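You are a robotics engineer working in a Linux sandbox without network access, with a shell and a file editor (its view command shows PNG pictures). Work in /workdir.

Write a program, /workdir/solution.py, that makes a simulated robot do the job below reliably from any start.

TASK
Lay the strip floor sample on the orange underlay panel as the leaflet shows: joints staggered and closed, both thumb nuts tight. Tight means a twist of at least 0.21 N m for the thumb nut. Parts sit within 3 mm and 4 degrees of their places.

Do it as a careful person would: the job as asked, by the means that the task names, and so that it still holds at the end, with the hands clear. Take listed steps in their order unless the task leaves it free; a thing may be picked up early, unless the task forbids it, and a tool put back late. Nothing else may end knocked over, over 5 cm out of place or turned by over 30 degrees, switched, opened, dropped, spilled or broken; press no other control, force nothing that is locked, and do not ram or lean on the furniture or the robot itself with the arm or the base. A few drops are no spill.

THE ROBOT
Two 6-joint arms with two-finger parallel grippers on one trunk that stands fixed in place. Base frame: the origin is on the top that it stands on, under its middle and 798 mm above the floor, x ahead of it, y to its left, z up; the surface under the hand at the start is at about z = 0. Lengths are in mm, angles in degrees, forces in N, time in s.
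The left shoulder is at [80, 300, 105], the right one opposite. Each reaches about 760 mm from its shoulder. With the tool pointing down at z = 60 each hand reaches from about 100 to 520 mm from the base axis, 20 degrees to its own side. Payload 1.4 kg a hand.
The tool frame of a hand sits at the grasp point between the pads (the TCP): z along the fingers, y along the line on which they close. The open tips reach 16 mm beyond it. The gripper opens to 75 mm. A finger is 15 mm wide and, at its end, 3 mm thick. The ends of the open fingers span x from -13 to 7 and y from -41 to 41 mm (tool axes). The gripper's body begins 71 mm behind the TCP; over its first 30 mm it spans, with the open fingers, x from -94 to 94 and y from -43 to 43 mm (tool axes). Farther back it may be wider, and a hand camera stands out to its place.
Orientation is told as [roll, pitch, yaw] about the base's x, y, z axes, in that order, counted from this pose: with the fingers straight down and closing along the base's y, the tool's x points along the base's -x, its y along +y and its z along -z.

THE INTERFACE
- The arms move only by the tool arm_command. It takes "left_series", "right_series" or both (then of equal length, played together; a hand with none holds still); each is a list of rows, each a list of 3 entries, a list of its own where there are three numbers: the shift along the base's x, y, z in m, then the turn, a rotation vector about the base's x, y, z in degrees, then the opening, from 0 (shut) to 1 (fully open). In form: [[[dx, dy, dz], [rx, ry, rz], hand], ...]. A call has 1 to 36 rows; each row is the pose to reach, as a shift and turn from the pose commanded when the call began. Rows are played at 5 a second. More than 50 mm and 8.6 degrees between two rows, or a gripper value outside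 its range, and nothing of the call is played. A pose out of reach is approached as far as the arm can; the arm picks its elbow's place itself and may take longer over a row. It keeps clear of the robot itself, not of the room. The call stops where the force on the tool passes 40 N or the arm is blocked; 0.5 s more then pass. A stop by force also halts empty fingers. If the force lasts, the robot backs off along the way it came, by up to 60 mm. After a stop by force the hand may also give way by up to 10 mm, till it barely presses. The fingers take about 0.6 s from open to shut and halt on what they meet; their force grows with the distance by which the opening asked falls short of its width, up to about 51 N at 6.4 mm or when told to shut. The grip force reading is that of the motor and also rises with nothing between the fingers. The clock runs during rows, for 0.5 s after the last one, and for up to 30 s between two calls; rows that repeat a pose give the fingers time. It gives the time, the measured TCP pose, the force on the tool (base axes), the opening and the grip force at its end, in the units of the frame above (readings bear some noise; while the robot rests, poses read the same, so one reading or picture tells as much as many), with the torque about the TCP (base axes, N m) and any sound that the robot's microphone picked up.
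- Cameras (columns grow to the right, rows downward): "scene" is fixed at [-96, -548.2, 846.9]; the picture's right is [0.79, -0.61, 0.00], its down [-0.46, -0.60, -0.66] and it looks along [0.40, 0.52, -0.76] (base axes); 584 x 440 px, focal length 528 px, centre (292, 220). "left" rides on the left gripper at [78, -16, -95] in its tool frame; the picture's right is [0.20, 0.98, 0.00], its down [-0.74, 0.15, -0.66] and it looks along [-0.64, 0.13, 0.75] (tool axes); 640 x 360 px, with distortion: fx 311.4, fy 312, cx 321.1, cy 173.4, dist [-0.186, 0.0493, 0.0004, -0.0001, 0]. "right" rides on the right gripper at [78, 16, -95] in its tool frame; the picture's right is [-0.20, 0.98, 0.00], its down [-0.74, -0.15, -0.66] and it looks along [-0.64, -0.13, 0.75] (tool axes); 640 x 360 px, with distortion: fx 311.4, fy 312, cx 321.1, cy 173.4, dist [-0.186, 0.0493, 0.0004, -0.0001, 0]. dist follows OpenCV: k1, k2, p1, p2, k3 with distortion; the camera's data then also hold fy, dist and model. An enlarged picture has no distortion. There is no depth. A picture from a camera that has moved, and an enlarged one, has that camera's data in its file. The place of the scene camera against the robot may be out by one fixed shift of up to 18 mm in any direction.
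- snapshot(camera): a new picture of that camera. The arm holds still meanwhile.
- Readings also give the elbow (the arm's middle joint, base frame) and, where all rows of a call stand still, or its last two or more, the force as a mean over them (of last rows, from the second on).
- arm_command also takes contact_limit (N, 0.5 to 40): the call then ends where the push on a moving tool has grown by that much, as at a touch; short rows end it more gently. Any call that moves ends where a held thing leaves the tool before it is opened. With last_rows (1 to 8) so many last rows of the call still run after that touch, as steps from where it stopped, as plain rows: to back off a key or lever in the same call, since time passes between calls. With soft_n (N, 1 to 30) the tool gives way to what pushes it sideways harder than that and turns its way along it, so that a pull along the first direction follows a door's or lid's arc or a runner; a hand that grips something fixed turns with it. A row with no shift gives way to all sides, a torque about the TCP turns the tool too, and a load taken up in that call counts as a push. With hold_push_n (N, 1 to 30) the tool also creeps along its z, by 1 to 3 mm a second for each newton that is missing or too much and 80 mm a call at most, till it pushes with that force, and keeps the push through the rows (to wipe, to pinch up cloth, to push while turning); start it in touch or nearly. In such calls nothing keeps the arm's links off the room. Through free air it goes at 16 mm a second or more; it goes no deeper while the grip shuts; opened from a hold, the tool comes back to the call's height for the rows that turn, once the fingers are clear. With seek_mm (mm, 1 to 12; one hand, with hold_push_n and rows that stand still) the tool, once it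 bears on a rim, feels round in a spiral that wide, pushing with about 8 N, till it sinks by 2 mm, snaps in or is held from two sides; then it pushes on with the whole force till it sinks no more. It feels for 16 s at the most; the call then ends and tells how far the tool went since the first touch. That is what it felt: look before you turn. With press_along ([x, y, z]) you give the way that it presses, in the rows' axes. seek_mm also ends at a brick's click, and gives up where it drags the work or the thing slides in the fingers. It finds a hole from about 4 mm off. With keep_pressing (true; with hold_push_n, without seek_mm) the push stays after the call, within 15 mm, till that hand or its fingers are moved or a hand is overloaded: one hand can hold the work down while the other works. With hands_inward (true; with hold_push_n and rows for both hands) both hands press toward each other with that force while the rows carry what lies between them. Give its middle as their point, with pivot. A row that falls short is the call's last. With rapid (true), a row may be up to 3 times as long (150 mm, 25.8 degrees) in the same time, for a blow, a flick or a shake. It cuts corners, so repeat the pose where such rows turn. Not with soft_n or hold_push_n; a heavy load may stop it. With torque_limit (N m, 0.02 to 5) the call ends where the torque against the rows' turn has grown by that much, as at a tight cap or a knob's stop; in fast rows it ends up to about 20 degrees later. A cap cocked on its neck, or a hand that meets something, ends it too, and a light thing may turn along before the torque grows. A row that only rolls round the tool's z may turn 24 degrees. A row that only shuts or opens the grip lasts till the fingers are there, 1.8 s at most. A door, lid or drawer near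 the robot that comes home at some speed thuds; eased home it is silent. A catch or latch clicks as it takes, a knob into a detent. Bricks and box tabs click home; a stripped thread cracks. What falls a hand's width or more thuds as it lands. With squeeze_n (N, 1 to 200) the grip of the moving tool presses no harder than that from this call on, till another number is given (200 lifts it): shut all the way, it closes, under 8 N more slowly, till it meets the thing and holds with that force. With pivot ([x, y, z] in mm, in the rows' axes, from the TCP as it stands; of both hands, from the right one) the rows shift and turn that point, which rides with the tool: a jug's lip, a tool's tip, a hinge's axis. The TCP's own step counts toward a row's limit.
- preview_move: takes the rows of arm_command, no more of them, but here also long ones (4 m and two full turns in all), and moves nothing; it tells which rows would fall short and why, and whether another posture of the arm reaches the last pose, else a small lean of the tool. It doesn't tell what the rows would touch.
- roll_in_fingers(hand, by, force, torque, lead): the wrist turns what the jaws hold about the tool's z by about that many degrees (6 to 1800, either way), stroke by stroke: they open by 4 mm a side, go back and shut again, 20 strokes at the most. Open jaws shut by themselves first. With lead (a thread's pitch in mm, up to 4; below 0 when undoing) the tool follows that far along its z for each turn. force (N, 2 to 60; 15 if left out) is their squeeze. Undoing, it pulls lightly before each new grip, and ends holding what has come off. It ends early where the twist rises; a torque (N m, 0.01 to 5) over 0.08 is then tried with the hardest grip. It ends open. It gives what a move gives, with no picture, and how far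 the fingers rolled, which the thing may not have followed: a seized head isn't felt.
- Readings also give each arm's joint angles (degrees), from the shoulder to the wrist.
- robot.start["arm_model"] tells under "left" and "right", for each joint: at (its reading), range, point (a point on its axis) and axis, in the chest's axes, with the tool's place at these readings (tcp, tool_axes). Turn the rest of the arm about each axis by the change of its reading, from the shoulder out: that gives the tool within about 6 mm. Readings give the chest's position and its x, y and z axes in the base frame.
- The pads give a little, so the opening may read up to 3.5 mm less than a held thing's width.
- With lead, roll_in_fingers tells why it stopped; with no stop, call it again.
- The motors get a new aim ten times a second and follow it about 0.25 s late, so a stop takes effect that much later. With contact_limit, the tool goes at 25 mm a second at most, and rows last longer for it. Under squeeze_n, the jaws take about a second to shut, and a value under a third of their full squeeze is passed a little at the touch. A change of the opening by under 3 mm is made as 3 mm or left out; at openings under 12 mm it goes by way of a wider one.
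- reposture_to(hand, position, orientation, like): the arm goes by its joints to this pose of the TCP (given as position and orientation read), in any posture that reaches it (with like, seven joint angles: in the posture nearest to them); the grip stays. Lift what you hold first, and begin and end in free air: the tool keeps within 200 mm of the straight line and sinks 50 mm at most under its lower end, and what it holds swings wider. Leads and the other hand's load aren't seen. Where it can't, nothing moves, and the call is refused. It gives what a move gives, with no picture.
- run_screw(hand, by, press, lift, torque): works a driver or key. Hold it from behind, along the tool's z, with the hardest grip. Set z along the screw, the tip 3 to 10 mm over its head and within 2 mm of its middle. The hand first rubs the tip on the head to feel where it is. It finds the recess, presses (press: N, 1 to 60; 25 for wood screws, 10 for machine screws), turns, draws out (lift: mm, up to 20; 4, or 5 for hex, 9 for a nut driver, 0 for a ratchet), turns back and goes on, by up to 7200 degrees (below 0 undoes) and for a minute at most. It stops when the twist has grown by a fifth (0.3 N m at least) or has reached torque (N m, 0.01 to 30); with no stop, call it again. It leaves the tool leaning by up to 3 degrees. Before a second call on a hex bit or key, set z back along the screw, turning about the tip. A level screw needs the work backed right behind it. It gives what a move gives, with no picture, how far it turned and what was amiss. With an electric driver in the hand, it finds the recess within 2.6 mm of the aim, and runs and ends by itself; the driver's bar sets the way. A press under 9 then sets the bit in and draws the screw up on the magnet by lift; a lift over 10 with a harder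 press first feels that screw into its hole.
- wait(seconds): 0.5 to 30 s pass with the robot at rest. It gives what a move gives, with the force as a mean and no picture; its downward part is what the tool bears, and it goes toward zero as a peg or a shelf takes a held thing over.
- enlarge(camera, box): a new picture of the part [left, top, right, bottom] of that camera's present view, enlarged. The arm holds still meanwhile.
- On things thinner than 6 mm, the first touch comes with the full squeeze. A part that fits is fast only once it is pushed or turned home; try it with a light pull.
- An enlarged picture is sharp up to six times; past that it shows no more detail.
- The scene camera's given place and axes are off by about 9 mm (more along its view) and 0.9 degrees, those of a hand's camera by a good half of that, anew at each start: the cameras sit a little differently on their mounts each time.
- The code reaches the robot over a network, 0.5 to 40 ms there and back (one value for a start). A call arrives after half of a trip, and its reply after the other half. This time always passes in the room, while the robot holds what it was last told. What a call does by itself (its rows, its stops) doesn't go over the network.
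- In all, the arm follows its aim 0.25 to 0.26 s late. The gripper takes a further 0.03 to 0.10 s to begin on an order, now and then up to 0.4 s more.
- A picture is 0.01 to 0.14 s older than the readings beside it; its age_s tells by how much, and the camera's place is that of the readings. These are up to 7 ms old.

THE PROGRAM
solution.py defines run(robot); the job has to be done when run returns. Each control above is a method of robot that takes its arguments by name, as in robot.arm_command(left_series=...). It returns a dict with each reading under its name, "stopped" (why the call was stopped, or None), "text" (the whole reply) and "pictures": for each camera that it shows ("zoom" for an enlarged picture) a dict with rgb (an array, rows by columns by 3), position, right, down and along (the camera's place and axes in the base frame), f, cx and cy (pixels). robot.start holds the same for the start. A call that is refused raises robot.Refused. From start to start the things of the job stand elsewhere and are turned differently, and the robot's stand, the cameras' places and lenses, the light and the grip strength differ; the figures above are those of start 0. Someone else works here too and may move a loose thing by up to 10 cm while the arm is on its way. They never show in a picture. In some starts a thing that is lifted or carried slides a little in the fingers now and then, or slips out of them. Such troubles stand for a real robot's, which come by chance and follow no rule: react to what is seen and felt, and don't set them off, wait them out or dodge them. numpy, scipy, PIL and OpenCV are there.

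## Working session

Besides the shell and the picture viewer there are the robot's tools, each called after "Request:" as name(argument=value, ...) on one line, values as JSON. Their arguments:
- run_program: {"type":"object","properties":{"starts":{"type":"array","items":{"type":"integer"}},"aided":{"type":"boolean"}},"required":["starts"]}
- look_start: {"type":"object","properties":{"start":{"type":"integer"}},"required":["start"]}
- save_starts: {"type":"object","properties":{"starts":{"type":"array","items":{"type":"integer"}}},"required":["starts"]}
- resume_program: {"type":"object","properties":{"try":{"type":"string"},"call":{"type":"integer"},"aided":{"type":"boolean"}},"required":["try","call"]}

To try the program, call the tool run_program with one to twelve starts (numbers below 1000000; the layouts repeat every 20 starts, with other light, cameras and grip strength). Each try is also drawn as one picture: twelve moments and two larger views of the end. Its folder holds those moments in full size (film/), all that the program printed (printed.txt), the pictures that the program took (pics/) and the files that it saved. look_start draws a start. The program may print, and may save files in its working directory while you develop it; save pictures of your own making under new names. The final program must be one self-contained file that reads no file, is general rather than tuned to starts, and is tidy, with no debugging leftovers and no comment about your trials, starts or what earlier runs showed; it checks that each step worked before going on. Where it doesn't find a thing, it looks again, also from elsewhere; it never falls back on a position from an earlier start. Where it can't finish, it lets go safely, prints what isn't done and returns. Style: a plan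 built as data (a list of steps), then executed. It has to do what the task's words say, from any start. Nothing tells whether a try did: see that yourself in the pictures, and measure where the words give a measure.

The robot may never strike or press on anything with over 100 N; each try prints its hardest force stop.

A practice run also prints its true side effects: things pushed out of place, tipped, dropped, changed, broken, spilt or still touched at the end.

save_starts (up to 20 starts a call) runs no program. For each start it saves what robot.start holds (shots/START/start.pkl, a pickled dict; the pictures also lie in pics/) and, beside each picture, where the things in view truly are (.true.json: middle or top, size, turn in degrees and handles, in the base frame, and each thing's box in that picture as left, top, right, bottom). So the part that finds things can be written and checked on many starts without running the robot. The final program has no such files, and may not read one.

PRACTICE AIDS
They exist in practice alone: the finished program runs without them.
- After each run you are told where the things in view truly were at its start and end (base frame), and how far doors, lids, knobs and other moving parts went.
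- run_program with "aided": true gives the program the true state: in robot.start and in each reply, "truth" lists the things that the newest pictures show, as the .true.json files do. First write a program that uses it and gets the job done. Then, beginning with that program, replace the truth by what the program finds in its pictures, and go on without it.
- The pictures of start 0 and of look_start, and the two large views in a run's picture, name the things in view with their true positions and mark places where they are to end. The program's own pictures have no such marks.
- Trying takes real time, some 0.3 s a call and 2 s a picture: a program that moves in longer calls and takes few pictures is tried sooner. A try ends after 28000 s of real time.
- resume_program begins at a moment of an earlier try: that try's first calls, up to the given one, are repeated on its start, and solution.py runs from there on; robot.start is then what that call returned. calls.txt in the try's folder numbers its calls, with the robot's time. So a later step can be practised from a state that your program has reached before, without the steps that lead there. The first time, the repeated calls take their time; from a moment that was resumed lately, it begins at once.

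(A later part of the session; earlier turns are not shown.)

```bash
cd /workdir && cat src/s1*.py src/s2*.py src/s4*.py
```

```text
"""Lays the strip floor sample: eight strips, the skirting, the threshold bar and two thumb nuts.

The hand cameras find the panel, which then serves as the target that calibrates both arms.
Every part is found by fitting its edges to pictures, is measured again in the hand, and is
looked at once more where it ends. Lengths are in mm and angles in degrees; a pose is a 4 x 4
matrix, and most functions take whole arrays of poses.
"""
import collections
import itertools

import cv2
import numpy as np
from scipy.optimize import linprog
from scipy.spatial.transform import Rotation


class Trouble(Exception):
    """A step did not work; it may be tried again."""


# ---------------------------------------------------------------- poses

RAD = np.pi / 180
X, Y, Z = 0, 1, 2


def spin(axis, angle):
    """The turn about one coordinate axis."""
    angle = np.asarray(angle, float) * RAD
    i, j = (axis + 1) % 3, (axis + 2) % 3
    pose = np.zeros(angle.shape + (4, 4))
    pose[..., axis, axis] = pose[..., 3, 3] = 1
    pose[..., i, i] = pose[..., j, j] = np.cos(angle)
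    pose[..., j, i] = np.sin(angle)
    pose[..., i, j] = -pose[..., j, i]
    return pose


def shift(x=0, y=0, z=0):
    place = np.stack(np.broadcast_arrays(x, y, z), -1)
    pose = np.tile(np.eye(4), place.shape[:-1] + (1, 1))
    pose[..., :3, 3] = place
    return pose


def twist(step):
    """The pose for a shift and a rotation vector, six numbers in all."""
    step = np.array(step, float)
    pose = shift(step[..., 0], step[..., 1], step[..., 2])
    turn = Rotation.from_rotvec(step[..., 3:].reshape(-1, 3) * RAD).as_matrix()
    pose[..., :3, :3] = turn.reshape(step.shape[:-1] + (3, 3))
    return pose


def untwist(pose):
    turn = Rotation.from_matrix(pose[..., :3, :3].reshape(-1, 3, 3)).as_rotvec() / RAD
    return np.concatenate([pose[..., :3, 3], turn.reshape(pose.shape[:-2] + (3,))], -1)


def inv(pose):
    back = np.zeros_like(pose)
    back[..., :3, :3] = np.swapaxes(pose[..., :3, :3], -1, -2)
    back[..., :3, 3:] = -back[..., :3, :3] @ pose[..., :3, 3:]
    back[..., 3, 3] = 1
    return back


def apply(pose, points):
    """A point or a list of points, carried by each pose."""
    points = np.asarray(points, float)
    origin = pose[..., :3, 3] if points.ndim == 1 else pose[..., None, :3, 3]
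    return points @ np.swapaxes(pose[..., :3, :3], -1, -2) + origin


def flat(x, y, z, yaw):
    """A level pose."""
    return shift(x, y, z) @ spin(Z, yaw)


def yaw_of(pose):
    return np.arctan2(pose[..., 1, 0], pose[..., 0, 0]) / RAD


def tilt_of(pose):
    return np.arccos(np.clip(pose[..., 2, 2], -1, 1)) / RAD


def levelled(pose, z):
    return flat(pose[0, 3], pose[1, 3], z, yaw_of(pose))


def norm(vectors):
    return np.linalg.norm(vectors, axis=-1)


def unit(vectors):
    return vectors / np.maximum(norm(vectors), 1e-9)[..., None]


def between(start, end):
    """The shift and the turn, both in the outer axes, that lead from one pose to another."""
    step = untwist(end @ inv(start))
    step[..., :3] = end[..., :3, 3] - start[..., :3, 3]
    return step


def stepped(pose, step):
    """The pose after a shift and a turn about its own origin, both in the outer axes."""
    step = np.asarray(step, float)
    after = twist(step) @ pose
    after[..., :3, 3] = pose[..., :3, 3] + step[..., :3]
    return after


def grid(*axes):
    """All combinations of the given values, one column for each list."""
    return np.stack(np.meshgrid(*axes, indexing="ij"), -1).reshape(-1, len(axes)).astype(float)


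def spaced(low, high, gap):
    return np.linspace(low, high, int(np.ceil(abs(high - low) / gap)) + 1)
# ---------------------------------------------------------------- the things of the job
# The panel's frame lies under its middle, with y toward its wall. A part's frame lies under its
# middle too, with the same axes as the panel once the part is laid.

BOARD_TOP = 9.0
UNDERLAY, RAIL_TOP, WALL_TOP, STUD_TOP, DOWEL_TOP = 22.2, 30.5, 40.6, 50.0, 54.0
RAIL_X, WALL_Y = 121.0, 105.6
STUD_X, STUD_Y, DOWEL_X, DOWEL_Y = 90.0, -100.7, 80.0, 114.4
STRIP_HEIGHT, ROW_PITCH, NUT_HEIGHT = 18.0, 45.0, 14.0


class Shape:
    """A rigid model: points on edges for fitting, faces that hide, and boxes to keep clear of."""

    def __init__(self, name, gap):
        self.name, self.gap = name, gap
        self.edges, self.faces, self.boxes = [], [], []

    def edge(self, start, end, normal, other_normal, outline_only=False):
        self.edges.append((start, end, normal, other_normal, outline_only))

    def prism(self, profile, low, high, axis=X, round_=False, ends=(True, True), skip=()):
        """An anticlockwise profile drawn out along an axis; skip lists corners that don't show."""
        def place(point, along):
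            return np.roll([along, point[0], point[1]], axis).astype(float)

        profile = np.array(profile, float)
        sides = np.roll(profile, -1, 0) - profile
        normals = [place(unit(np.array([side[1], -side[0]])), 0) for side in sides]
        forward = place((0, 0), 1)
        for i, (corner, side) in enumerate(zip(profile, sides)):
            if i not in skip:
                self.edge(place(corner, low), place(corner, high), normals[i - 1], normals[i], round_)
            for shown, along, normal in zip(ends, (low, high), (-forward, forward)):
                if shown:
                    self.edge(place(corner, along), place(corner + side, along), normals[i], normal)
            self.faces.append((place(corner, low), place(side, 0), forward * (high - low)))
        return self

    def rod(self, x, y, radius, low, high, sides=12, **options):
        angles = (np.arange(sides) + 0.5) * 2 * np.pi / sides
        profile = np.c_[x + radius * np.cos(angles), y + radius * np.sin(angles)]
        return self.prism(profile, low, high, Z, True, **options)

    def ring(self, x, y, radius, z, sides=12):
        """The rim of a hole or of a pin's end."""
        angles = np.arange(sides + 1) * 2 * np.pi / sides
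        points = np.c_[x + radius * np.cos(angles), y + radius * np.sin(angles), np.full(sides + 1, z)]
        for start, end in zip(points, points[1:]):
            self.edge(start, end, (0, 0, 1), (0, 0, 1))
        return self

    def box(self, xs, ys, zs):
        self.boxes.append(grid(xs, ys, zs))
        return self

    def done(self):
        start, end, first, second, outline_only = (np.array(column) for column in zip(*self.edges))
        counts = np.maximum(1, np.round(norm(end - start) / self.gap)).astype(int)
        edge = np.repeat(np.arange(len(counts)), counts)
        share = np.concatenate([(np.arange(count) + 0.5) / count for count in counts])
        self.points = start[edge] + (end - start)[edge] * share[:, None]
        self.steps = ((end - start) / counts[:, None])[edge]
        self.normals = np.stack([first[edge], second[edge]]).astype(float)
        self.outline_only = outline_only[edge]
        self.faces = np.array(self.faces)
        corners = np.concatenate(self.boxes)
        self.low, self.high = corners.min(0), corners.max(0)
        self.corners = grid(*zip(self.low, self.high))
        self.centre = (self.low + self.high) / 2
        self.radius = norm(self.high - self.centre)
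        return self


def panel_shape():
    shape = Shape("panel", 7)
    x, y = 131.0, 127.5
    shape.prism([(-y, 0), (y, 0), (y, UNDERLAY), (-y, UNDERLAY)], -x, x)
    shape.edges = [edge for edge in shape.edges if min(edge[0][Z], edge[1][Z]) < 1]
    shape.edge((-RAIL_X, -y, UNDERLAY), (RAIL_X, -y, UNDERLAY), (0, 0, 1), (0, -1, 0))
    shape.edge((-RAIL_X, -y, 18), (RAIL_X, -y, 18), (0, -1, 0), (0, -1, 0))
    shape.prism([(WALL_Y, UNDERLAY), (y, UNDERLAY), (y, WALL_TOP), (WALL_Y, WALL_TOP)], -x, x, skip=[1])
    shape.edges = [edge for edge in shape.edges
                   if not (edge[0][Z] == edge[1][Z] == UNDERLAY and edge[0][X] == edge[1][X])]
    shape.box((-x, x), (-y, y), (0, UNDERLAY)).box((-x, x), (WALL_Y, y), (0, WALL_TOP))
    for side in (-1, 1):
        a, b = sorted((side * (RAIL_X + 0.3), side * x))
        shape.prism([(UNDERLAY, a), (RAIL_TOP, a), (RAIL_TOP, b), (UNDERLAY, b)], -y, WALL_Y, Y,
                    ends=(True, False), skip=[3 if side > 0 else 0])
        shape.box((a, b), (-y, y), (0, RAIL_TOP))
        for px, py, radius, foot, top in ((side * STUD_X, STUD_Y, 4, STUD_TOP - 11, STUD_TOP),
                                          (side * DOWEL_X, DOWEL_Y, 3, WALL_TOP, DOWEL_TOP)):
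            shape.rod(px, py, radius, foot, top - 1.4, ends=(False, False)).ring(px, py, radius - 1.2, top, 8)
            shape.box((px - radius, px + radius), (py - radius, py + radius), (0, top))
    return shape.done()


def strip_shape(name, length):
    x = length / 2
    profile = [(-20, 0), (25, 0), (25, 5.8), (19, 5.8), (19, 12.2), (25, 12.2), (25, 18), (-20, 18),
               (-20, 11.6), (-25, 11.3), (-25, 6.7), (-20, 6.4)]
    shape = Shape(name, 6).prism(profile, -x, x)
    return shape.box((-x, x), (-20, 25), (0, 18)).box((-x, x), (-25, -20), (6.4, 11.6)).done()


def skirting_shape():
    profile = [(-11, 0), (11, 0), (11, 50), (3, 50), (-1, 44), (-8, 41), (-11, 36.2)]
    return Shape("skirting", 7).prism(profile, -120, 120).box((-120, 120), (-11, 11), (0, 50)).done()


def threshold_shape():
    profile = [(-24.5, 0), (19, 0), (19, 12.8), (24.5, 12.8), (24.5, 18), (-14.2, 18), (-24.5, 10.2)]
    shape = Shape("threshold bar", 7).prism(profile, -120, 120)
    shape.ring(-STUD_X, 0, 4.75, 18).ring(STUD_X, 0, 4.75, 18)
    return shape.box((-120, 120), (-24.5, 24.5), (0, 18)).done()


def nut_shape():
    shape = Shape("thumb nut", 4).rod(0, 0, 14.8, 5, NUT_HEIGHT, 24).rod(0, 0, 8, 0, 5, 16, ends=(True, False))
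    return shape.ring(0, 0, 4.25, NUT_HEIGHT).box((-15, 15), (-15, 15), (0, NUT_HEIGHT)).done()


def stud_shape():
    """The end of a stud that stands out of the threshold bar, with its frame on top."""
    shape = Shape("stud", 2).rod(0, 0, 4, -9.5, -1.3, 16, ends=(False, False)).ring(0, 0, 2.9, 0)
    return shape.ring(0, 0, 4.75, -9.8, 16).box((-4, 4), (-4, 4), (-10, 0)).done()


def board_shape():
    profile = [(-190, 0), (190, 0), (190, BOARD_TOP), (-190, BOARD_TOP)]
    shape = Shape("board", 14).prism(profile, -380, 380, skip=[0, 1])
    return shape.box((-380, 380), (-190, 190), (0, BOARD_TOP)).done()


def leaflet_shape():
    """The leaflet in its own plane: the frame lies on its lower edge, with y up along its face."""
    shape = Shape("leaflet", 12).prism([(0, -1), (288, -1), (288, 0), (0, 0)], -210, 210, skip=[0, 1])
    return shape.box((-210, 210), (0, 288), (-1, 0)).done()


PANEL, BOARD, LEAFLET = panel_shape(), board_shape(), leaflet_shape()
LONG, SHORT = strip_shape("long strip", 145), strip_shape("short strip", 95)
SKIRTING, THRESHOLD, NUT, STUD = skirting_shape(), threshold_shape(), nut_shape(), stud_shape()
LEAFLET_SLOPE = 67.0


class Thing:
    """A shape at a pose, with how well the pictures bore that pose out."""

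    def __init__(self, shape, pose, score=0.0):
        self.shape, self.pose, self.score = shape, pose, score

    @property
    def centre(self):
        return apply(self.pose, self.shape.centre)

    @property
    def corners(self):
        return apply(self.pose, self.shape.corners)

    @property
    def faces(self):
        faces = self.shape.faces @ self.pose[:3, :3].T
        faces[:, 0] += self.pose[:3, 3]
        return faces
# ---------------------------------------------------------------- arms

FULL_OPENING = 75.0
LOWEST_JOINTS = np.array([-148, -88, 22, -88, -88, -118.0])
HIGHEST_JOINTS = np.array([148, 118, 150, 88, 88, 118.0])
FINGERS_DOWN = spin(Y, 180)
# Link masses (kg) and their places, from the upper arm outward.
MASSES = [(1.5, (0, 0, 132)), (1.0, (120, 0, 55)), (0.45, (60, 0, 0)), (0.4, (20, 0, 0)), (0.8, (70, 0, -15))]
# What the readings leave out, as usual values and standard deviations: the joints' offsets, the
# camera's mount, the arm's foot, and the give of the joints in degrees per N m.
USUAL_ERRORS = np.array([0] * 12 + [0, 0, 0, 0, -1, 0] + [0, 0, 0, 0.25, 0.45, 0])
ERROR_SPREAD = np.array([2, 1.2, 1.2, 3, 2.5, 3] + [3.5, 3.5, 5.5, 0.35, 0.35, 0.35] + [4, 4, 4, 0.4, 0.5, 0.3]
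                        + [0.01, 0.07, 0.1, 0.15, 0.15, 0.2])
# A dying shake of the joints, which leaves each in the middle of its friction's dead band.
SHAKE = np.outer((-1.0) ** np.arange(9) * np.linspace(1, 0, 9), (0.3, 0.5, -0.7, 0.6, 0.4, 0.4))
# A finger's sections: z, the x of its back edge, and its thickness.
FINGER = np.array([(-71, -60, 14), (-56, -60, 27), (-22, -38, 12), (-2, -24, 5), (9, -13, 3.6), (16, -5, 3)])
FINGER_FRONT = 7.0


def finger_points(low, high, gap):
    """Points on the faces of the finger on the +y side, with its pad at y = 0."""
    rows = []
    for z in spaced(low, high, gap):
        back, thickness = (np.interp(z, FINGER[:, 0], FINGER[:, column]) for column in (1, 2))
        rows.append(grid(spaced(back, FINGER_FRONT, gap), (0, thickness), [z]))
    return np.concatenate(rows)


def both_fingers(points, opening):
    points = points + (0, opening / 2, 0)
    return np.r_[points, points * (1, -1, 1)]


def joined(postures):
    """Finely spaced joint angles that lead through the postures."""
    pieces = [np.linspace(a, b, int(np.abs(b - a).max() / 1.5) + 2)[1:] for a, b in zip(postures, postures[1:])]
    return np.concatenate([postures[:1]] + pieces)


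FINGER_ENDS, FINGER_ROOTS = finger_points(-22, 16, 3.8), finger_points(-71, -28, 11)
GRIPPER_BODY = np.r_[grid(spaced(-94, 94, 13), spaced(-43, 43, 13), [-71]),
                     grid(spaced(-94, 100, 25), (-58, 58), (-101, -125)),
                     grid((-94, 100), spaced(-58, 58, 25), (-101, -125))]
BALL = unit(grid((-1, 0, 1), (-1, 0, 1), (-1, 0, 1))) * 50


class Arm:
    """One arm: its geometry, the errors of its readings, and the calls that move it."""

    def __init__(self, robot, name):
        self.robot, self.name = robot, name
        self.side = 1 if name == "left" else -1
        self.foot = shift(60, 300 * self.side, 0)
        self.mount = shift(78, -16 * self.side, -95) @ spin(Z, 90 - 11.7 * self.side) @ spin(X, -41.03)
        self.errors, self.calibrated = USUAL_ERRORS, False
        self.drift = np.eye(4)
        self.load, self.grip_width = None, 0.0
        self.opening = FULL_OPENING
        self.take_note(robot.start)
        self.aim = None

    def links(self, q):
        """The frames of the six joints and of the tool, as the readings count them."""
        offsets = [self.foot @ shift(z=105), shift(20), shift(z=264) @ spin(Y, -90), shift(245, 0, 60), shift(74),
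                   np.eye(4)]
        frames = [np.eye(4)]
        for offset, axis, angle in zip(offsets, (Z, Y, Y, Y, Z, X), np.moveaxis(q, -1, 0)):
            frames.append(frames[-1] @ offset @ spin(axis, angle))
        return frames[1:] + [frames[-1] @ shift(166.3, 0, -44) @ spin(Y, 90)]

    def read_pose(self, q):
        return self.links(q)[-1]

    def read_joints(self, pose):
        """The joint angles for a tool pose as it is read; far beyond the limits if out of reach."""
        wrist = apply(pose, (-44, 0, -166.3)) - apply(self.foot, (0, 0, 105))
        azimuth = np.arctan2(wrist[..., Y], wrist[..., X])
        hand = spin(Z, -azimuth / RAD) @ pose @ spin(Y, -90)
        pitch = np.arctan2(-hand[..., 2, 0], hand[..., 0, 0])
        out = np.hypot(wrist[..., X], wrist[..., Y]) - 20 - 74 * np.cos(pitch)
        up = wrist[..., Z] + 74 * np.sin(pitch)
        upper, fore, span = 264, np.hypot(245, 60), np.hypot(out, up)
        cosine = (upper ** 2 + span ** 2 - fore ** 2) / (2 * upper * span)
        shoulder = np.arctan2(out, up) - np.arccos(np.clip(cosine, -1, 1))
        forearm = np.arctan2(60, 245) - np.arctan2(up - upper * np.cos(shoulder), out - upper * np.sin(shoulder))
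        q = np.stack([azimuth, shoulder, forearm - shoulder + np.pi / 2, pitch - forearm,
                      np.arcsin(np.clip(hand[..., 1, 0], -1, 1)), np.arctan2(-hand[..., 1, 2], hand[..., 1, 1])], -1)
        return np.where(np.abs(cosine)[..., None] > 1, 999, q / RAD)

    def weights(self, q):
        """The torques of gravity on the joints, in N m."""
        frames = self.links(q)
        moments = [mass * apply(frame, place) for frame, (mass, place) in zip(frames[1:], MASSES)]
        torques = [np.zeros(np.shape(q)[:-1])]
        for j, axis in enumerate((Y, Y, Y, Z, X)):
            frame = frames[j + 1]
            lever = sum(moments[j:]) - sum(mass for mass, _ in MASSES[j:]) * frame[..., :3, 3]
            torques.append((lever[..., X] * frame[..., Y, axis] - lever[..., Y] * frame[..., X, axis]) * 9.81e-3)
        return np.stack(torques, -1)

    def tool(self, q, errors=None):
        """Where the tool truly is at these readings; drift is what the last close look added."""
        errors = self.errors if errors is None else errors
        true_joints = q + errors[..., :6] + errors[..., 18:] * self.weights(q)
        return self.drift @ self.foot @ twist(errors[..., 12:18]) @ inv(self.foot) @ self.read_pose(true_joints)

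    def camera_in_tool(self, errors=None):
        return self.mount @ twist((self.errors if errors is None else errors)[..., 6:12])

    def camera(self, q, errors=None):
        return self.tool(q, errors) @ self.camera_in_tool(errors)

    def joints(self, pose):
        """The readings at which the tool truly has this pose."""
        foot = self.drift @ self.foot @ twist(self.errors[12:18]) @ inv(self.foot)
        q = self.read_joints(inv(foot) @ pose) - self.errors[:6]
        return q - self.errors[18:] * self.weights(q)

    def leeway(self, q):
        """The least distance of a joint from its limit."""
        true = q + self.errors[:6]
        return np.minimum(np.minimum(q, true + 2) - LOWEST_JOINTS, HIGHEST_JOINTS - np.maximum(q, true - 2)).min(-1)

    def raised(self, q, height):
        """Joint angles that lift the tool by that much, leaning it as little as its reach allows."""
        pose, lean = self.tool(q), np.array([0, 3, 6, 10, 15, 20, 27, 35, -5, -10, -20])
        axis = (np.sin(q[0] * RAD), -np.cos(q[0] * RAD), 0)
        options = self.joints(stepped(pose, np.c_[np.tile((0, 0, height), (len(lean), 1)), lean[:, None] * axis]))
        usable = self.leeway(options) > min(3, self.leeway(q) - 0.5)
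        return options[usable.argmax()] if usable.any() else q

    def bones(self, q):
        """The middles of balls that together hold the arm and its hand."""
        frames = self.links(q + self.errors[:6])
        spots = [(1, [(0, 0, 60), (0, 0, 160)]), (2, [(0, 0, 0), (80, 0, 50), (160, 0, 60)]), (3, [(0, 0, 0)]),
                 (4, [(0, 0, 0)]), (6, [(-44, 0, -110), (10, 0, -105), (60, 0, -105), (-15, 0, -35)])]
        return np.concatenate([apply(frames[link], places) for link, places in spots], -2)

    def limbs(self, q):
        """Points round the arm from its elbow to its hand."""
        points = self.bones(q)[..., 3:8, None, :] + BALL[::2]
        return points.reshape(np.shape(q)[:-1] + (points.shape[-3] * points.shape[-2], 3))

    def hand_hulls(self):
        """The convex pieces of the fingers and of their slide, in the tool's frame."""
        pieces = [finger_points(low, high, 100) for low, high in zip(FINGER[:-1, 0], FINGER[1:, 0])]
        hulls = [half for piece in pieces for half in np.split(both_fingers(piece, self.width), 2)]
        return hulls + [grid((-70, -5), (y, y + 22), (-56, -101)) for y in np.arange(-66, 66, 22)]

    def load_hulls(self):
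        if not self.load:
            return []
        low, high = self.load.shape.low, self.load.shape.high
        cuts = spaced(low[X], high[X], 20)
        return [apply(self.load.pose, grid(xs, *zip(low[1:], high[1:]))) for xs in zip(cuts, cuts[1:])]

    def blinds(self, with_load=True):
        """The pieces of the hand and of its load that its own camera sees, in that camera's frame."""
        return [apply(inv(self.camera_in_tool()), hull) for hull in self.hand_hulls() + with_load * self.load_hulls()]

    # -- calls

    def take_note(self, reply):
        roll, pitch, yaw = reply[self.name + "_orientation"]
        pose = shift(*reply[self.name + "_position"]) @ spin(Z, yaw) @ spin(Y, pitch) @ spin(X, roll) @ FINGERS_DOWN
        self.q = self.read_joints(pose)
        self.width = reply[self.name + "_width"]
        self.reply = reply

    @property
    def pose(self):
        return self.tool(self.q)

    def play(self, joints, openings=None, **options):
        """Sends the arm through rows of joint angles, and tells what stopped it, if anything."""
        openings = np.broadcast_to(self.opening if openings is None else openings, len(joints))
        for first in range(0, len(joints), 36):
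            batch = joints[first:first + 36]
            steps = between(self.read_pose(self.aim), self.read_pose(batch))
            rows = [[(step[:3] / 1000).tolist(), step[3:].tolist(), float(opening / FULL_OPENING)]
                    for step, opening in zip(steps, openings[first:])]
            self.take_note(self.robot.arm_command(**{self.name + "_series": rows}, **options))
            self.aim = self.q if self.reply["stopped"] else batch[-1]
            dev.motion(self, batch, options)  #dev
            if self.load and self.width < self.grip_width - 6:
                name, self.load = self.load.shape.name, None
                raise Trouble("the %s slipped out of the fingers" % name)
            if self.reply["stopped"]:
                return self.reply["stopped"]
        return None

    def rows(self, path, speed, turn_rate=40.0):
        """Rows that go along finely spaced joint angles at a speed in mm/s."""
        poses = self.read_pose(path)
        steps = between(poses[:-1], poses[1:])
        rows = np.r_[0, np.cumsum(np.maximum(norm(steps[:, :3]) / speed, norm(steps[:, 3:]) / turn_rate)) * 5]
        marks = np.linspace(0, rows[-1], int(rows[-1]) + 2)[1:]
        return np.stack([np.interp(marks, rows, column) for column in path.T], -1)

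    def follow(self, *legs, speed=220.0, ending=np.zeros((0, 6))):
        """Goes along paths of joint angles, with a pause between them, and then through offsets from the end."""
        rows = np.array([self.aim])
        for leg in legs:
            rows = np.r_[rows, self.rows(np.r_[rows[-1:], leg], speed), leg[-1:]]
        stopped = self.play(np.r_[rows[1:-1], rows[-1] + ending])
        if stopped:
            raise Trouble("the %s arm was stopped: %s" % (self.name, stopped))

    def line(self, start, goal):
        """The joint angles on the straight way between two true poses."""
        step = between(start, goal)
        shares = np.linspace(0, 1, int(max(norm(step[:3]) / 3, norm(step[3:]) / 2)) + 2)
        path = self.joints(stepped(start, shares[:, None] * step))
        if self.leeway(path).min() < min(-1, self.leeway(self.q) - 1):
            raise Trouble("the way is out of the %s arm's reach" % self.name)
        return path

    def glide(self, goal, speed=70.0, shake=0.0):
        """Takes the tool straight to a true pose, and returns by how much it misses it."""
        self.follow(self.line(self.pose, goal)[1:], speed=speed, ending=SHAKE * shake if shake else SHAKE[-1:])
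        dev.say('   glide', self.name, between(self.pose, goal), self.reply[self.name + '_wrist_force'])  #dev
        return between(self.pose, goal)

    def settle(self, goal, tolerance=0.5, speed=70.0):
        """Glides to a true pose and makes up for sag and friction; returns by how much it misses it."""
        miss = self.glide(goal, speed, 1)
        for _ in range(2):
            if tolerance < norm(miss[:3]) < 4:
                self.follow([self.aim + self.joints(goal) - self.q], speed=speed, ending=SHAKE * 0.9)
                miss = between(self.pose, goal)
                dev.say('   settle', self.name, miss)  #dev
        return miss

    def lift(self, height):
        self.follow(joined([self.q, self.raised(self.q, height)]), speed=90)

    def jaws(self, opening, **options):
        self.opening = min(opening, FULL_OPENING)
        self.play(np.tile(self.aim, (2, 1)), **options)

    def anchor(self, q):
        """Goes to joint angles by a call that names the pose outright, so that the aim is known."""
        pose = self.read_pose(q)
        angles = Rotation.from_matrix((pose @ inv(FINGERS_DOWN))[:3, :3]).as_euler("xyz", degrees=True)
        self.take_note(self.robot.reposture_to(hand=self.name, position=pose[:3, 3].tolist(),
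                                               orientation=angles.tolist()))
        self.aim = q
```

```bash
cd /workdir && cat src/s5*.py
```

```text
# ---------------------------------------------------------------- the work place

class Ground:
    """The height of whatever stands on the table, in cells of a millimetre."""

    LOW, HIGH = np.array([-150, -850]), np.array([850, 850])
    XS, YS = np.arange(LOW[0], HIGH[0])[:, None], np.arange(LOW[1], HIGH[1])[None]

    def __init__(self, things, bare=False, least=0):
        """Unless the ground is bare, what lies away from the things of the job is taken to be tall."""
        heights = np.zeros(self.HIGH - self.LOW, np.float32)
        if not bare:
            self.assume(heights, things)
        for thing in things:
            for box in thing.shape.boxes:
                self.draw(heights, apply(thing.pose, box), thing.pose[:3, :3])
        self.maps = {0: np.maximum(heights, least)}

    def assume(self, heights, things):
        known = {thing.shape: thing for thing in things}
        heights[:] = 55
        for thing in things:
            margin = {BOARD: (120, 100, 0), LEAFLET: 0}.get(thing.shape, 45)
            outline = apply(thing.pose, grid(*zip(thing.shape.low - margin, thing.shape.high + margin)))
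            cv2.fillConvexPoly(heights, cv2.convexHull(np.array([self.cell(point) for point in outline])), 0)
        if LEAFLET not in known:
            foot = known[BOARD].pose[X, 3] + 205 if BOARD in known else 530
            np.maximum(heights, np.clip((self.XS - foot) * 2.3, 0, 280), out=heights, casting="unsafe")
        heights[np.hypot(self.XS - 60, np.abs(self.YS) - 300) < 40] = 170
        heights[np.hypot(self.XS, self.YS) < 55] = 1000

    def cell(self, point):
        return tuple(int(v) for v in np.round(point[:2] - self.LOW)[::-1])

    def draw(self, heights, corners, axes):
        low = np.clip(np.floor(corners[:, :2].min(0)).astype(int) - self.LOW, 0, heights.shape)
        high = np.clip(np.ceil(corners[:, :2].max(0)).astype(int) + 1 - self.LOW, 0, heights.shape)
        patch = heights[low[0]:high[0], low[1]:high[1]]
        if not patch.size:
            return
        inside = np.zeros(patch.shape, np.uint8)
        outline = np.round(corners[:, :2] - self.LOW - low)[:, ::-1].astype(np.int32)
        cv2.fillConvexPoly(inside, cv2.convexHull(outline), 1)
        xs, ys = self.XS[low[0]:high[0]], self.YS[:, low[1]:high[1]]
        top = np.full(patch.shape, corners[:, Z].max())
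        for normal in np.r_[axes.T, -axes.T]:
            if normal[Z] > 0.2:
                top = np.minimum(top, ((corners @ normal).max() - normal[X] * xs - normal[Y] * ys) / normal[Z])
        np.maximum(patch, top * inside, out=patch)

    def heights(self, points, margin=0):
        """The height of the tallest thing within the margin of each point."""
        if margin not in self.maps:
            square = round(margin * 0.41)
            grown = cv2.dilate(self.maps[0], np.ones((2 * square + 1,) * 2, np.uint8))
            cross = cv2.getStructuringElement(cv2.MORPH_CROSS, (3, 3))
            self.maps[margin] = cv2.dilate(grown, cross, iterations=margin - square)
        at = np.clip(points[..., :2] - self.LOW + 0.5, 0, self.HIGH - self.LOW - 1).astype(np.int32)
        return self.maps[margin][at[..., 0], at[..., 1]]

    def room(self, points, margin):
        """The least height of a list of points over everything that lies within the margin."""
        return (points[..., Z] - self.heights(points, margin)).min(-1)


class Cell:
    """The robot and what is known about the table before it."""

    HIGH_POSTURE = np.array([-8, 88, 62.0])

    def __init__(self, robot):
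        self.robot = robot
        self.arms = [Arm(robot, "left"), Arm(robot, "right")]
        self.panel = self.board = self.leaflet = None
        self.parts, self.laid = [], []
        self.sure, self.setbacks = False, 0
        self.random = np.random.default_rng(0)
        self.chart = None

    def other(self, arm):
        return self.arms[arm is self.arms[0]]

    def fixtures(self):
        return [thing for thing in (self.panel, self.board, self.leaflet) if thing]

    def things(self):
        return self.fixtures() + self.parts + self.laid

    def ground(self):
        """The height map as things stand now; while their places are in doubt, all of it is tall."""
        key = self.sure, np.round([thing.pose for thing in self.things()], 1).tobytes()
        if self.chart is None or self.chart[0] != key:
            self.chart = key, Ground(self.things(), least=0 if self.sure else 90)
        return self.chart[1]

    def ground_without(self, part, more=()):
        """The height map with the part lifted off, and with more things."""
        sunk = Thing(part.shape, shift(z=-200) @ part.pose)
        return Ground([sunk if thing is part else thing for thing in self.things()] + list(more))

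    def on_panel(self, part):
        return np.abs(apply(inv(self.panel.pose), part.centre)[:2]).max() < 128

    def move_panel(self, pose):
        """Takes note of where the panel is, with all that lies on it."""
        change = levelled(pose, BOARD_TOP) @ inv(self.panel.pose)
        riding = [part for part in self.parts if self.on_panel(part)]
        for thing in [self.panel] + self.laid + riding:
            thing.pose = change @ thing.pose

    # -- moving

    def headroom(self, arm, q, margin=18):
        """How high the arm, its hand and what it holds stay over everything near."""
        points = np.r_[both_fingers(np.r_[FINGER_ENDS[::9], FINGER_ROOTS[::3]], arm.width), GRIPPER_BODY[::2]]
        if arm.load:
            shape = arm.load.shape
            outline = grid(*(spaced(low, high, 20) for low, high in zip(shape.low, shape.high)))
            points = np.r_[points, apply(arm.load.pose, outline)]
        return self.ground().room(np.concatenate([apply(arm.tool(q), points), arm.limbs(q)], -2), margin)

    def gap(self, arm, q, other_q=None):
        """How far the arm keeps from the other one."""
        other = self.other(arm)
        theirs = other.bones(other.q if other_q is None else other_q)
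        return norm(arm.bones(q)[..., None, :] - theirs[..., None, :, :]).min((-1, -2)) - 125

    def ascents(self, arm, q):
        """The ways straight up from a posture that touch nothing, each longer than the one before."""
        steps = [q] + [arm.raised(q, height) for height in (15, 30, 50, 75, 105, 140)]
        least = min(self.headroom(arm, q, 4), 12) - 3
        ways = (joined(steps[:count + 1]) for count in range(len(steps)))
        return list(itertools.takewhile(lambda way: self.headroom(arm, way, 1).min() > least, ways))

    def route(self, arm, start, goal):
        """The legs of a way from start to goal: straight up, across over everything, and down; or None."""
        ascents = [self.ascents(arm, q) for q in (start, goal)]
        high = [np.r_[q[0], self.HIGH_POSTURE, q[4:]] for q in (start, goal)]
        drawn_in = [np.r_[np.clip(q[0], -40, 40), self.HIGH_POSTURE + (-15, 0, 10), 0, q[5]] for q in (start, goal)]
        least_gap = min(0, self.gap(arm, np.array([start, goal])).min() - 3)
        for margin, wanted in ((18, 24), (9, 18), (5, 12)):
            ups, downs = ([way for way in ways if self.headroom(arm, way[-1], margin) > wanted] for ways in ascents)
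            pairs = sorted(itertools.product(ups, downs), key=lambda pair: len(pair[0]) ** 2 + len(pair[1]) ** 2)
            for stops in ([], high[:1], high[1:], high, drawn_in[:1], drawn_in[1:], drawn_in):
                for up, down in pairs[:6] + pairs[6::4]:
                    across = joined([up[-1]] + stops + [down[-1]])
                    if (self.headroom(arm, across, margin).min() > wanted
                            and self.gap(arm, np.r_[up, across, down]).min() > least_gap):
                        return [leg for leg in (up, across, down[::-1]) if len(leg) > 1]
        return None

    def travel(self, arm, goal, rest=1):
        """Takes the arm through free air to these joint angles, with the other arm out of its way."""
        self.park(self.other(arm))
        legs = self.route(arm, arm.q, goal)
        if legs is None:
            raise Trouble("no free way for the %s arm" % arm.name)
        arm.follow(*legs, ending=np.zeros((rest, 6)))
        if norm(between(arm.read_pose(goal), arm.read_pose(arm.q))[:3]) > 30:
            raise Trouble("the %s arm didn't get through" % arm.name)

    def parking(self, arm):
        return np.r_[55 * arm.side, self.HIGH_POSTURE, 0, 0]

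    def parked(self, arm):
        return np.abs(arm.q - self.parking(arm))[:4].max() < 5

    def park(self, arm):
        if not self.parked(arm):
            arm.drift = np.eye(4)
            legs = self.route(arm, arm.q, np.r_[self.parking(arm)[:5], arm.q[5]])
            if legs is None:
                raise Trouble("the %s arm can't get out of the way" % arm.name)
            arm.follow(*legs)

    # -- looking

    def look(self, arm, at_load=False):
        """A picture from the hand's camera."""
        view = View(self.robot.snapshot(camera=arm.name)["pictures"][arm.name], arm.camera(arm.q))
        view.arm, view.q = arm, arm.q
        view.cover(arm.blinds(not at_load), 2 if arm.calibrated else 6)
        return view

    def blank_view(self, arm):
        """A view that only serves to tell what the hand's camera would show."""
        view = View(self.robot.start["pictures"][arm.name], np.eye(4))
        view.cover(arm.blinds(), 3)
        return view

    def postures(self, arm, count):
        """Random safe postures in which the camera looks down on the table."""
        low, high = (-70, -30, 50, 35, -65, -112), (70, 45, 125, 84, 65, 112)
        q = self.random.uniform(low, high, (count, 6))
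        camera = arm.camera(q)
        q = q[(camera[:, Z, Z] < -0.6) & (camera[:, Z, 3] > 200) & (camera[:, X, 3] > 130) & (arm.leeway(q) > 3)]
        room = np.concatenate([self.headroom(arm, some) for some in np.array_split(q, 8)])
        return q[(room > 45) & (self.gap(arm, q, self.parking(self.other(arm))) > 30)]

    def viewpoints(self, arm, points, near, distance, unlike=()):
        """Safe postures, best first, not far from a given one, in which the camera shows the points steeply."""
        middle = points.mean(0)
        low, high = (-180, 0, 0.75, -180, -20, -15), (180, 58, 1.7, 180, 2, 15)
        azimuth, slant, away, roll, nod, glance = self.random.uniform(low, high, (9000, 6)).T
        cameras = (shift(*middle) @ spin(Z, azimuth) @ spin(Y, slant) @ shift(z=away * distance) @ FINGERS_DOWN
                   @ spin(Z, roll) @ spin(X, nod) @ spin(Y, glance))
        q = arm.joints(cameras @ inv(arm.camera_in_tool()))
        usable = arm.leeway(q) > 3
        usable[usable] = self.gap(arm, q[usable], self.parking(self.other(arm))) > 10
        q, eyes = q[usable], cameras[usable, :3, 3]
        cost = (12 * (1 - self.prospect(arm, q, points)[0].mean(1)) + (np.log(away[usable]) * 4) ** 2
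                + 8 * np.maximum(0.88 - np.cos(slant[usable] * RAD), 0) + np.abs(q - near).max(1) / 60)
        for view in unlike:
            cost += 2 * np.maximum(1 - norm(unit(eyes - middle) - unit(view.eye - middle)) / 0.5, 0)
        best = q[np.argsort(cost)[:200]]
        return best[self.headroom(arm, best) > 25]

    def prospect(self, arm, q, points):
        """Which points the camera would show from each posture, and how far away they would be."""
        view, local = self.blank_view(arm), apply(inv(arm.camera(q)), points)
        return view.shows(view.lens(local), 12), norm(local)

    def tour(self, arm, postures):
        """Gives a picture from each of the postures that can be got to, the nearest first."""
        pending = list(postures)
        while pending:
            q = pending.pop(int(np.argmin([np.abs(q - arm.q).max() for q in pending])))
            if self.route(arm, arm.q, q) is not None:
                self.travel(arm, q, rest=2)
                yield self.look(arm)

    def scan(self, arm, spots, count, earlier=()):
        """Takes that many pictures, chosen so that each spot is seen steeply and more than once."""
        self.park(self.other(arm))
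        pool = self.postures(arm, 16000)
        shown, distance = self.prospect(arm, pool, spots)
        height = arm.camera(pool)[:, Z, 3:]
        worth = shown * np.minimum(1, 330 / distance) * (height / distance) ** 2
        total, chosen = np.zeros(len(spots)), []
        for view in earlier:
            distance = norm(spots - view.eye)
            total += view.shows(view.pixels(spots)) * np.minimum(1, 330 / distance) * (view.eye[Z] / distance) ** 2
        for _ in range(count):
            best = int(np.argmax(np.sqrt(total + worth + 0.05).sum(1)))
            total, worth[best] = total + worth[best], 0
            chosen.append(pool[best])
        return list(self.tour(arm, chosen))


def spot_panel(view):
    """The panel as one picture shows it, found by its orange underlay, or None."""
    overhead = Overhead((120, -480), (680, 480), 5)
    colours, shown = overhead.picture(view, BOARD_TOP + UNDERLAY)
    red, green, blue = np.moveaxis(colours, -1, 0)
    orange = np.where(shown, red - green, 0)
    if shown.sum() < 1500:
        return None
    level = 0.72 * np.percentile(orange[shown], 96)
    merit = np.where(shown, np.clip((orange - level) / 15, -1, 1), 0)
    (mean, x, y, yaw), = overhead.peaks(lambda yaw: overhead.filled(merit, (240, 236), yaw), range(0, 90, 4))
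    if mean < 0.3:
        return None
    tries = []
    for quarter in range(4):
        panel = Thing(PANEL, flat(x, y, BOARD_TOP, yaw + 90 * quarter) @ shift(y=11))
        for spread in ((10, 10, 12, 3, 3, 2.5), (3, 3, 5, 1.5, 1.5, 0.7)):
            fit(panel, [view], spread)
        tries.append(panel)
    tries.sort(key=lambda panel: -panel.score)
    dev.say('spot', round(mean, 2), x, y, yaw, [(round(p.score, 2), p.seen) for p in tries])  #dev
    return tries[0] if tries[0].score > max(0.55, tries[1].score + 0.06) else None


Sighting = collections.namedtuple("Sighting", "view pose weight score")


class Calibration:
    """Finds the errors of both arms' readings, and the panel's pose, from pictures of the panel."""

    COUNT = len(ERROR_SPREAD)
    SPREAD = np.r_[ERROR_SPREAD, ERROR_SPREAD, 200, 200, 100]
    USUAL = np.r_[USUAL_ERRORS, USUAL_ERRORS, 0, 0, 0]
    UNMODELLED = np.diag(np.array([0.6, 0.6, 0.5, 0.15, 0.15, 0.1]) ** 2)

    def __init__(self, cell):
        self.cell, self.sightings = cell, []
        self.state, self.covariance = self.USUAL, np.diag(self.SPREAD ** 2)
        self.first_pose = None

    def panel_pose(self, state):
        return self.first_pose @ flat(state[..., -3], state[..., -2], 0, state[..., -1])

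    def expected(self, arm, q, state):
        """The panel's pose in the camera's frame."""
        first = self.COUNT * self.cell.arms.index(arm)
        return inv(arm.camera(q, state[..., first:first + self.COUNT])) @ self.panel_pose(state)

    def slopes(self, arm, q):
        """How the panel, as seen from each posture, would move in its own frame with the unknowns."""
        nudged = self.expected(arm, q[..., None, :], self.state + np.eye(len(self.state)) * 0.01)
        return np.swapaxes(untwist(inv(self.expected(arm, q, self.state))[..., None, :, :] @ nudged), -1, -2) * 100

    def add(self, view, panel):
        if self.first_pose is None:
            self.first_pose = levelled(panel.pose, BOARD_TOP)
        noise = 2 * np.linalg.inv(panel.information + np.eye(6) * 1e-3) + self.UNMODELLED
        new = Sighting(view, inv(view.pose) @ panel.pose, np.linalg.cholesky(np.linalg.inv(noise)).T, panel.score)
        self.sightings = [sighting for sighting in self.sightings if sighting.view is not view] + [new]
        self.solve()

    def misses(self, state):
        rows = []
        for arm in self.cell.arms:
            own = [(entry.view.q, entry.pose, entry.weight) for entry in self.sightings if entry.view.arm is arm]
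            if own:
                q, seen, weight = (np.array(column) for column in zip(*own))
                miss = untwist(inv(self.expected(arm, q, state[..., None, :])) @ seen)
                rows.append((weight @ miss[..., None])[..., 0])
        return np.concatenate(rows, -2)

    def solve(self):
        """Least squares in which a picture counts the less, the worse it agrees with the rest."""
        for number in range(5):
            miss = self.misses(self.state + np.r_[[0 * self.state], np.eye(len(self.state)) * 0.01])
            trust = 1 / np.sqrt(1 + (miss[0] ** 2).sum(-1, keepdims=True) / 25) if number > 1 else 1
            miss = (miss * trust).reshape(len(miss), -1)
            slope = (miss[1:] - miss[0]).T * 100
            self.covariance = np.linalg.inv(slope.T @ slope + np.diag(self.SPREAD ** -2.0))
            self.state = self.state - self.covariance @ (slope.T @ miss[0] + (self.state - self.USUAL) / self.SPREAD ** 2)
        for number, arm in enumerate(self.cell.arms):
            arm.errors = self.state[number * self.COUNT:(number + 1) * self.COUNT]
        self.cell.panel = Thing(PANEL, self.panel_pose(self.state))

    def knows(self, arm):
        return sum(sighting.view.arm is arm for sighting in self.sightings)

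    def learn(self, view):
        """Looks for the panel where it should be in the view, and learns from where it is."""
        view.pose = view.arm.camera(view.q)
        slope = self.slopes(view.arm, view.q)
        spread = 1.5 * slope @ self.covariance @ slope.T + 4 * self.UNMODELLED
        panel = fit(Thing(PANEL, self.cell.panel.pose), [view], spread, effort=1.5)
        if panel.seen > 110 and panel.score > 0.4:
            fit(panel, [view], (3, 3, 4, 0.9, 0.9, 0.6))
        dev.say('learn', view.arm.name, round(panel.score, 2), panel.seen, untwist(inv(self.cell.panel.pose) @ panel.pose))  #dev
        if panel.seen > 110 and panel.score > 0.62:
            self.add(view, panel)

    def weed(self):
        """Forgets the pictures that disagree with the rest."""
        self.sightings.sort(key=lambda sighting: self.cell.arms.index(sighting.view.arm))
        misses = (self.misses(self.state) ** 2).sum(-1)
        if misses.max() > 40 and len(misses) > 1:
            del self.sightings[int(misses.argmax())]
            self.solve()
            self.weed()

    def start(self, views):
        """Finds the panel in some of one arm's views, beginning with the view that most others bear out."""
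        for view in views:
            view.pose = view.arm.camera(view.q)
        found = [(spot_panel(view), view, view.pose) for view in views]
        found = sorted((entry for entry in found if entry[0]), key=lambda entry: -entry[0].score)
        if self.sightings:
            found = [entry for entry in found if abs(untwist(inv(self.cell.panel.pose) @ entry[0].pose)[5]) < 25]
        before, outcomes = (self.sightings, self.state, self.first_pose), []
        for panel, first, pose in found[:3]:
            self.sightings, self.state, self.first_pose = before
            first.pose = pose
            self.add(first, panel)
            for view in sorted(views, key=lambda view: norm(view.q - first.q))[1:]:
                self.learn(view)
            self.weed()
            merit = sum(sighting.score - 0.6 for sighting in self.sightings)
            outcomes.append((merit, self.sightings, self.state, self.first_pose))
        if outcomes:
            _, self.sightings, self.state, self.first_pose = max(outcomes, key=lambda outcome: outcome[0])
            self.solve()
        return bool(outcomes)

    def refine(self, arm, count):
        """Takes pictures of the panel from the postures that tell most, and returns them."""
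        cell, views = self.cell, []
        pool = cell.postures(arm, 16000)
        rim = grid((-125, 0, 125), (-125, 0, 120), [UNDERLAY])
        shown, distance = cell.prospect(arm, pool, apply(cell.panel.pose, rim))
        pool = pool[(shown.sum(1) >= 6) & (distance[:, 4] < 430)][:250]
        slopes, covariance, chosen = self.slopes(arm, pool), self.covariance, []
        for _ in range(min(count, len(pool))):
            totals = slopes @ covariance @ np.swapaxes(slopes, 1, 2) + 2 * self.UNMODELLED
            best = int(np.argmax(np.linalg.slogdet(totals)[1]))
            gain = covariance @ slopes[best].T
            covariance = covariance - gain @ np.linalg.solve(totals[best], gain.T)
            chosen.append(pool[best])
        for view in cell.tour(arm, chosen):
            self.learn(view)
            self.weed()
            views.append(view)
        return views


def calibrate(cell):
    """Finds the panel and calibrates both arms on it; returns the pictures taken on the way."""
    for arm in cell.arms:
        arm.aim = arm.q
        arm.follow(joined([arm.q, np.r_[arm.q[0], cell.HIGH_POSTURE, arm.q[4:]]]))
        arm.anchor(cell.parking(arm))
    calibration, views = Calibration(cell), []
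    for arm in cell.arms:
        spots = grid(spaced(130, 680, 50), spaced(-150, 620, 50) * arm.side, [15])
        own = cell.scan(arm, spots, 6)
        views += own
        for _ in range(3):
            if calibration.start(own):
                break
            own = cell.scan(arm, grid(spaced(200, 560, 40), spaced(-300, 300, 40), [15]), 3)
            views += own
        else:
            raise Trouble("the %s camera doesn't find the panel" % arm.name)
        for count in (6, 3, 3):
            if count == 6 or calibration.knows(arm) < 7:
                views += calibration.refine(arm, count)
        if calibration.knows(arm) < 5:
            raise Trouble("the %s arm could not be calibrated" % arm.name)
        arm.calibrated = True
        cell.park(arm)
    for view in views:
        view.cover(view.arm.blinds(), 2)
        calibration.learn(view)
    calibration.weed()
    for view in views:
        view.pose = view.arm.camera(view.q)
    dev.say('misses', (calibration.misses(calibration.state) ** 2).sum(-1), calibration.state)  #dev
    return views
```

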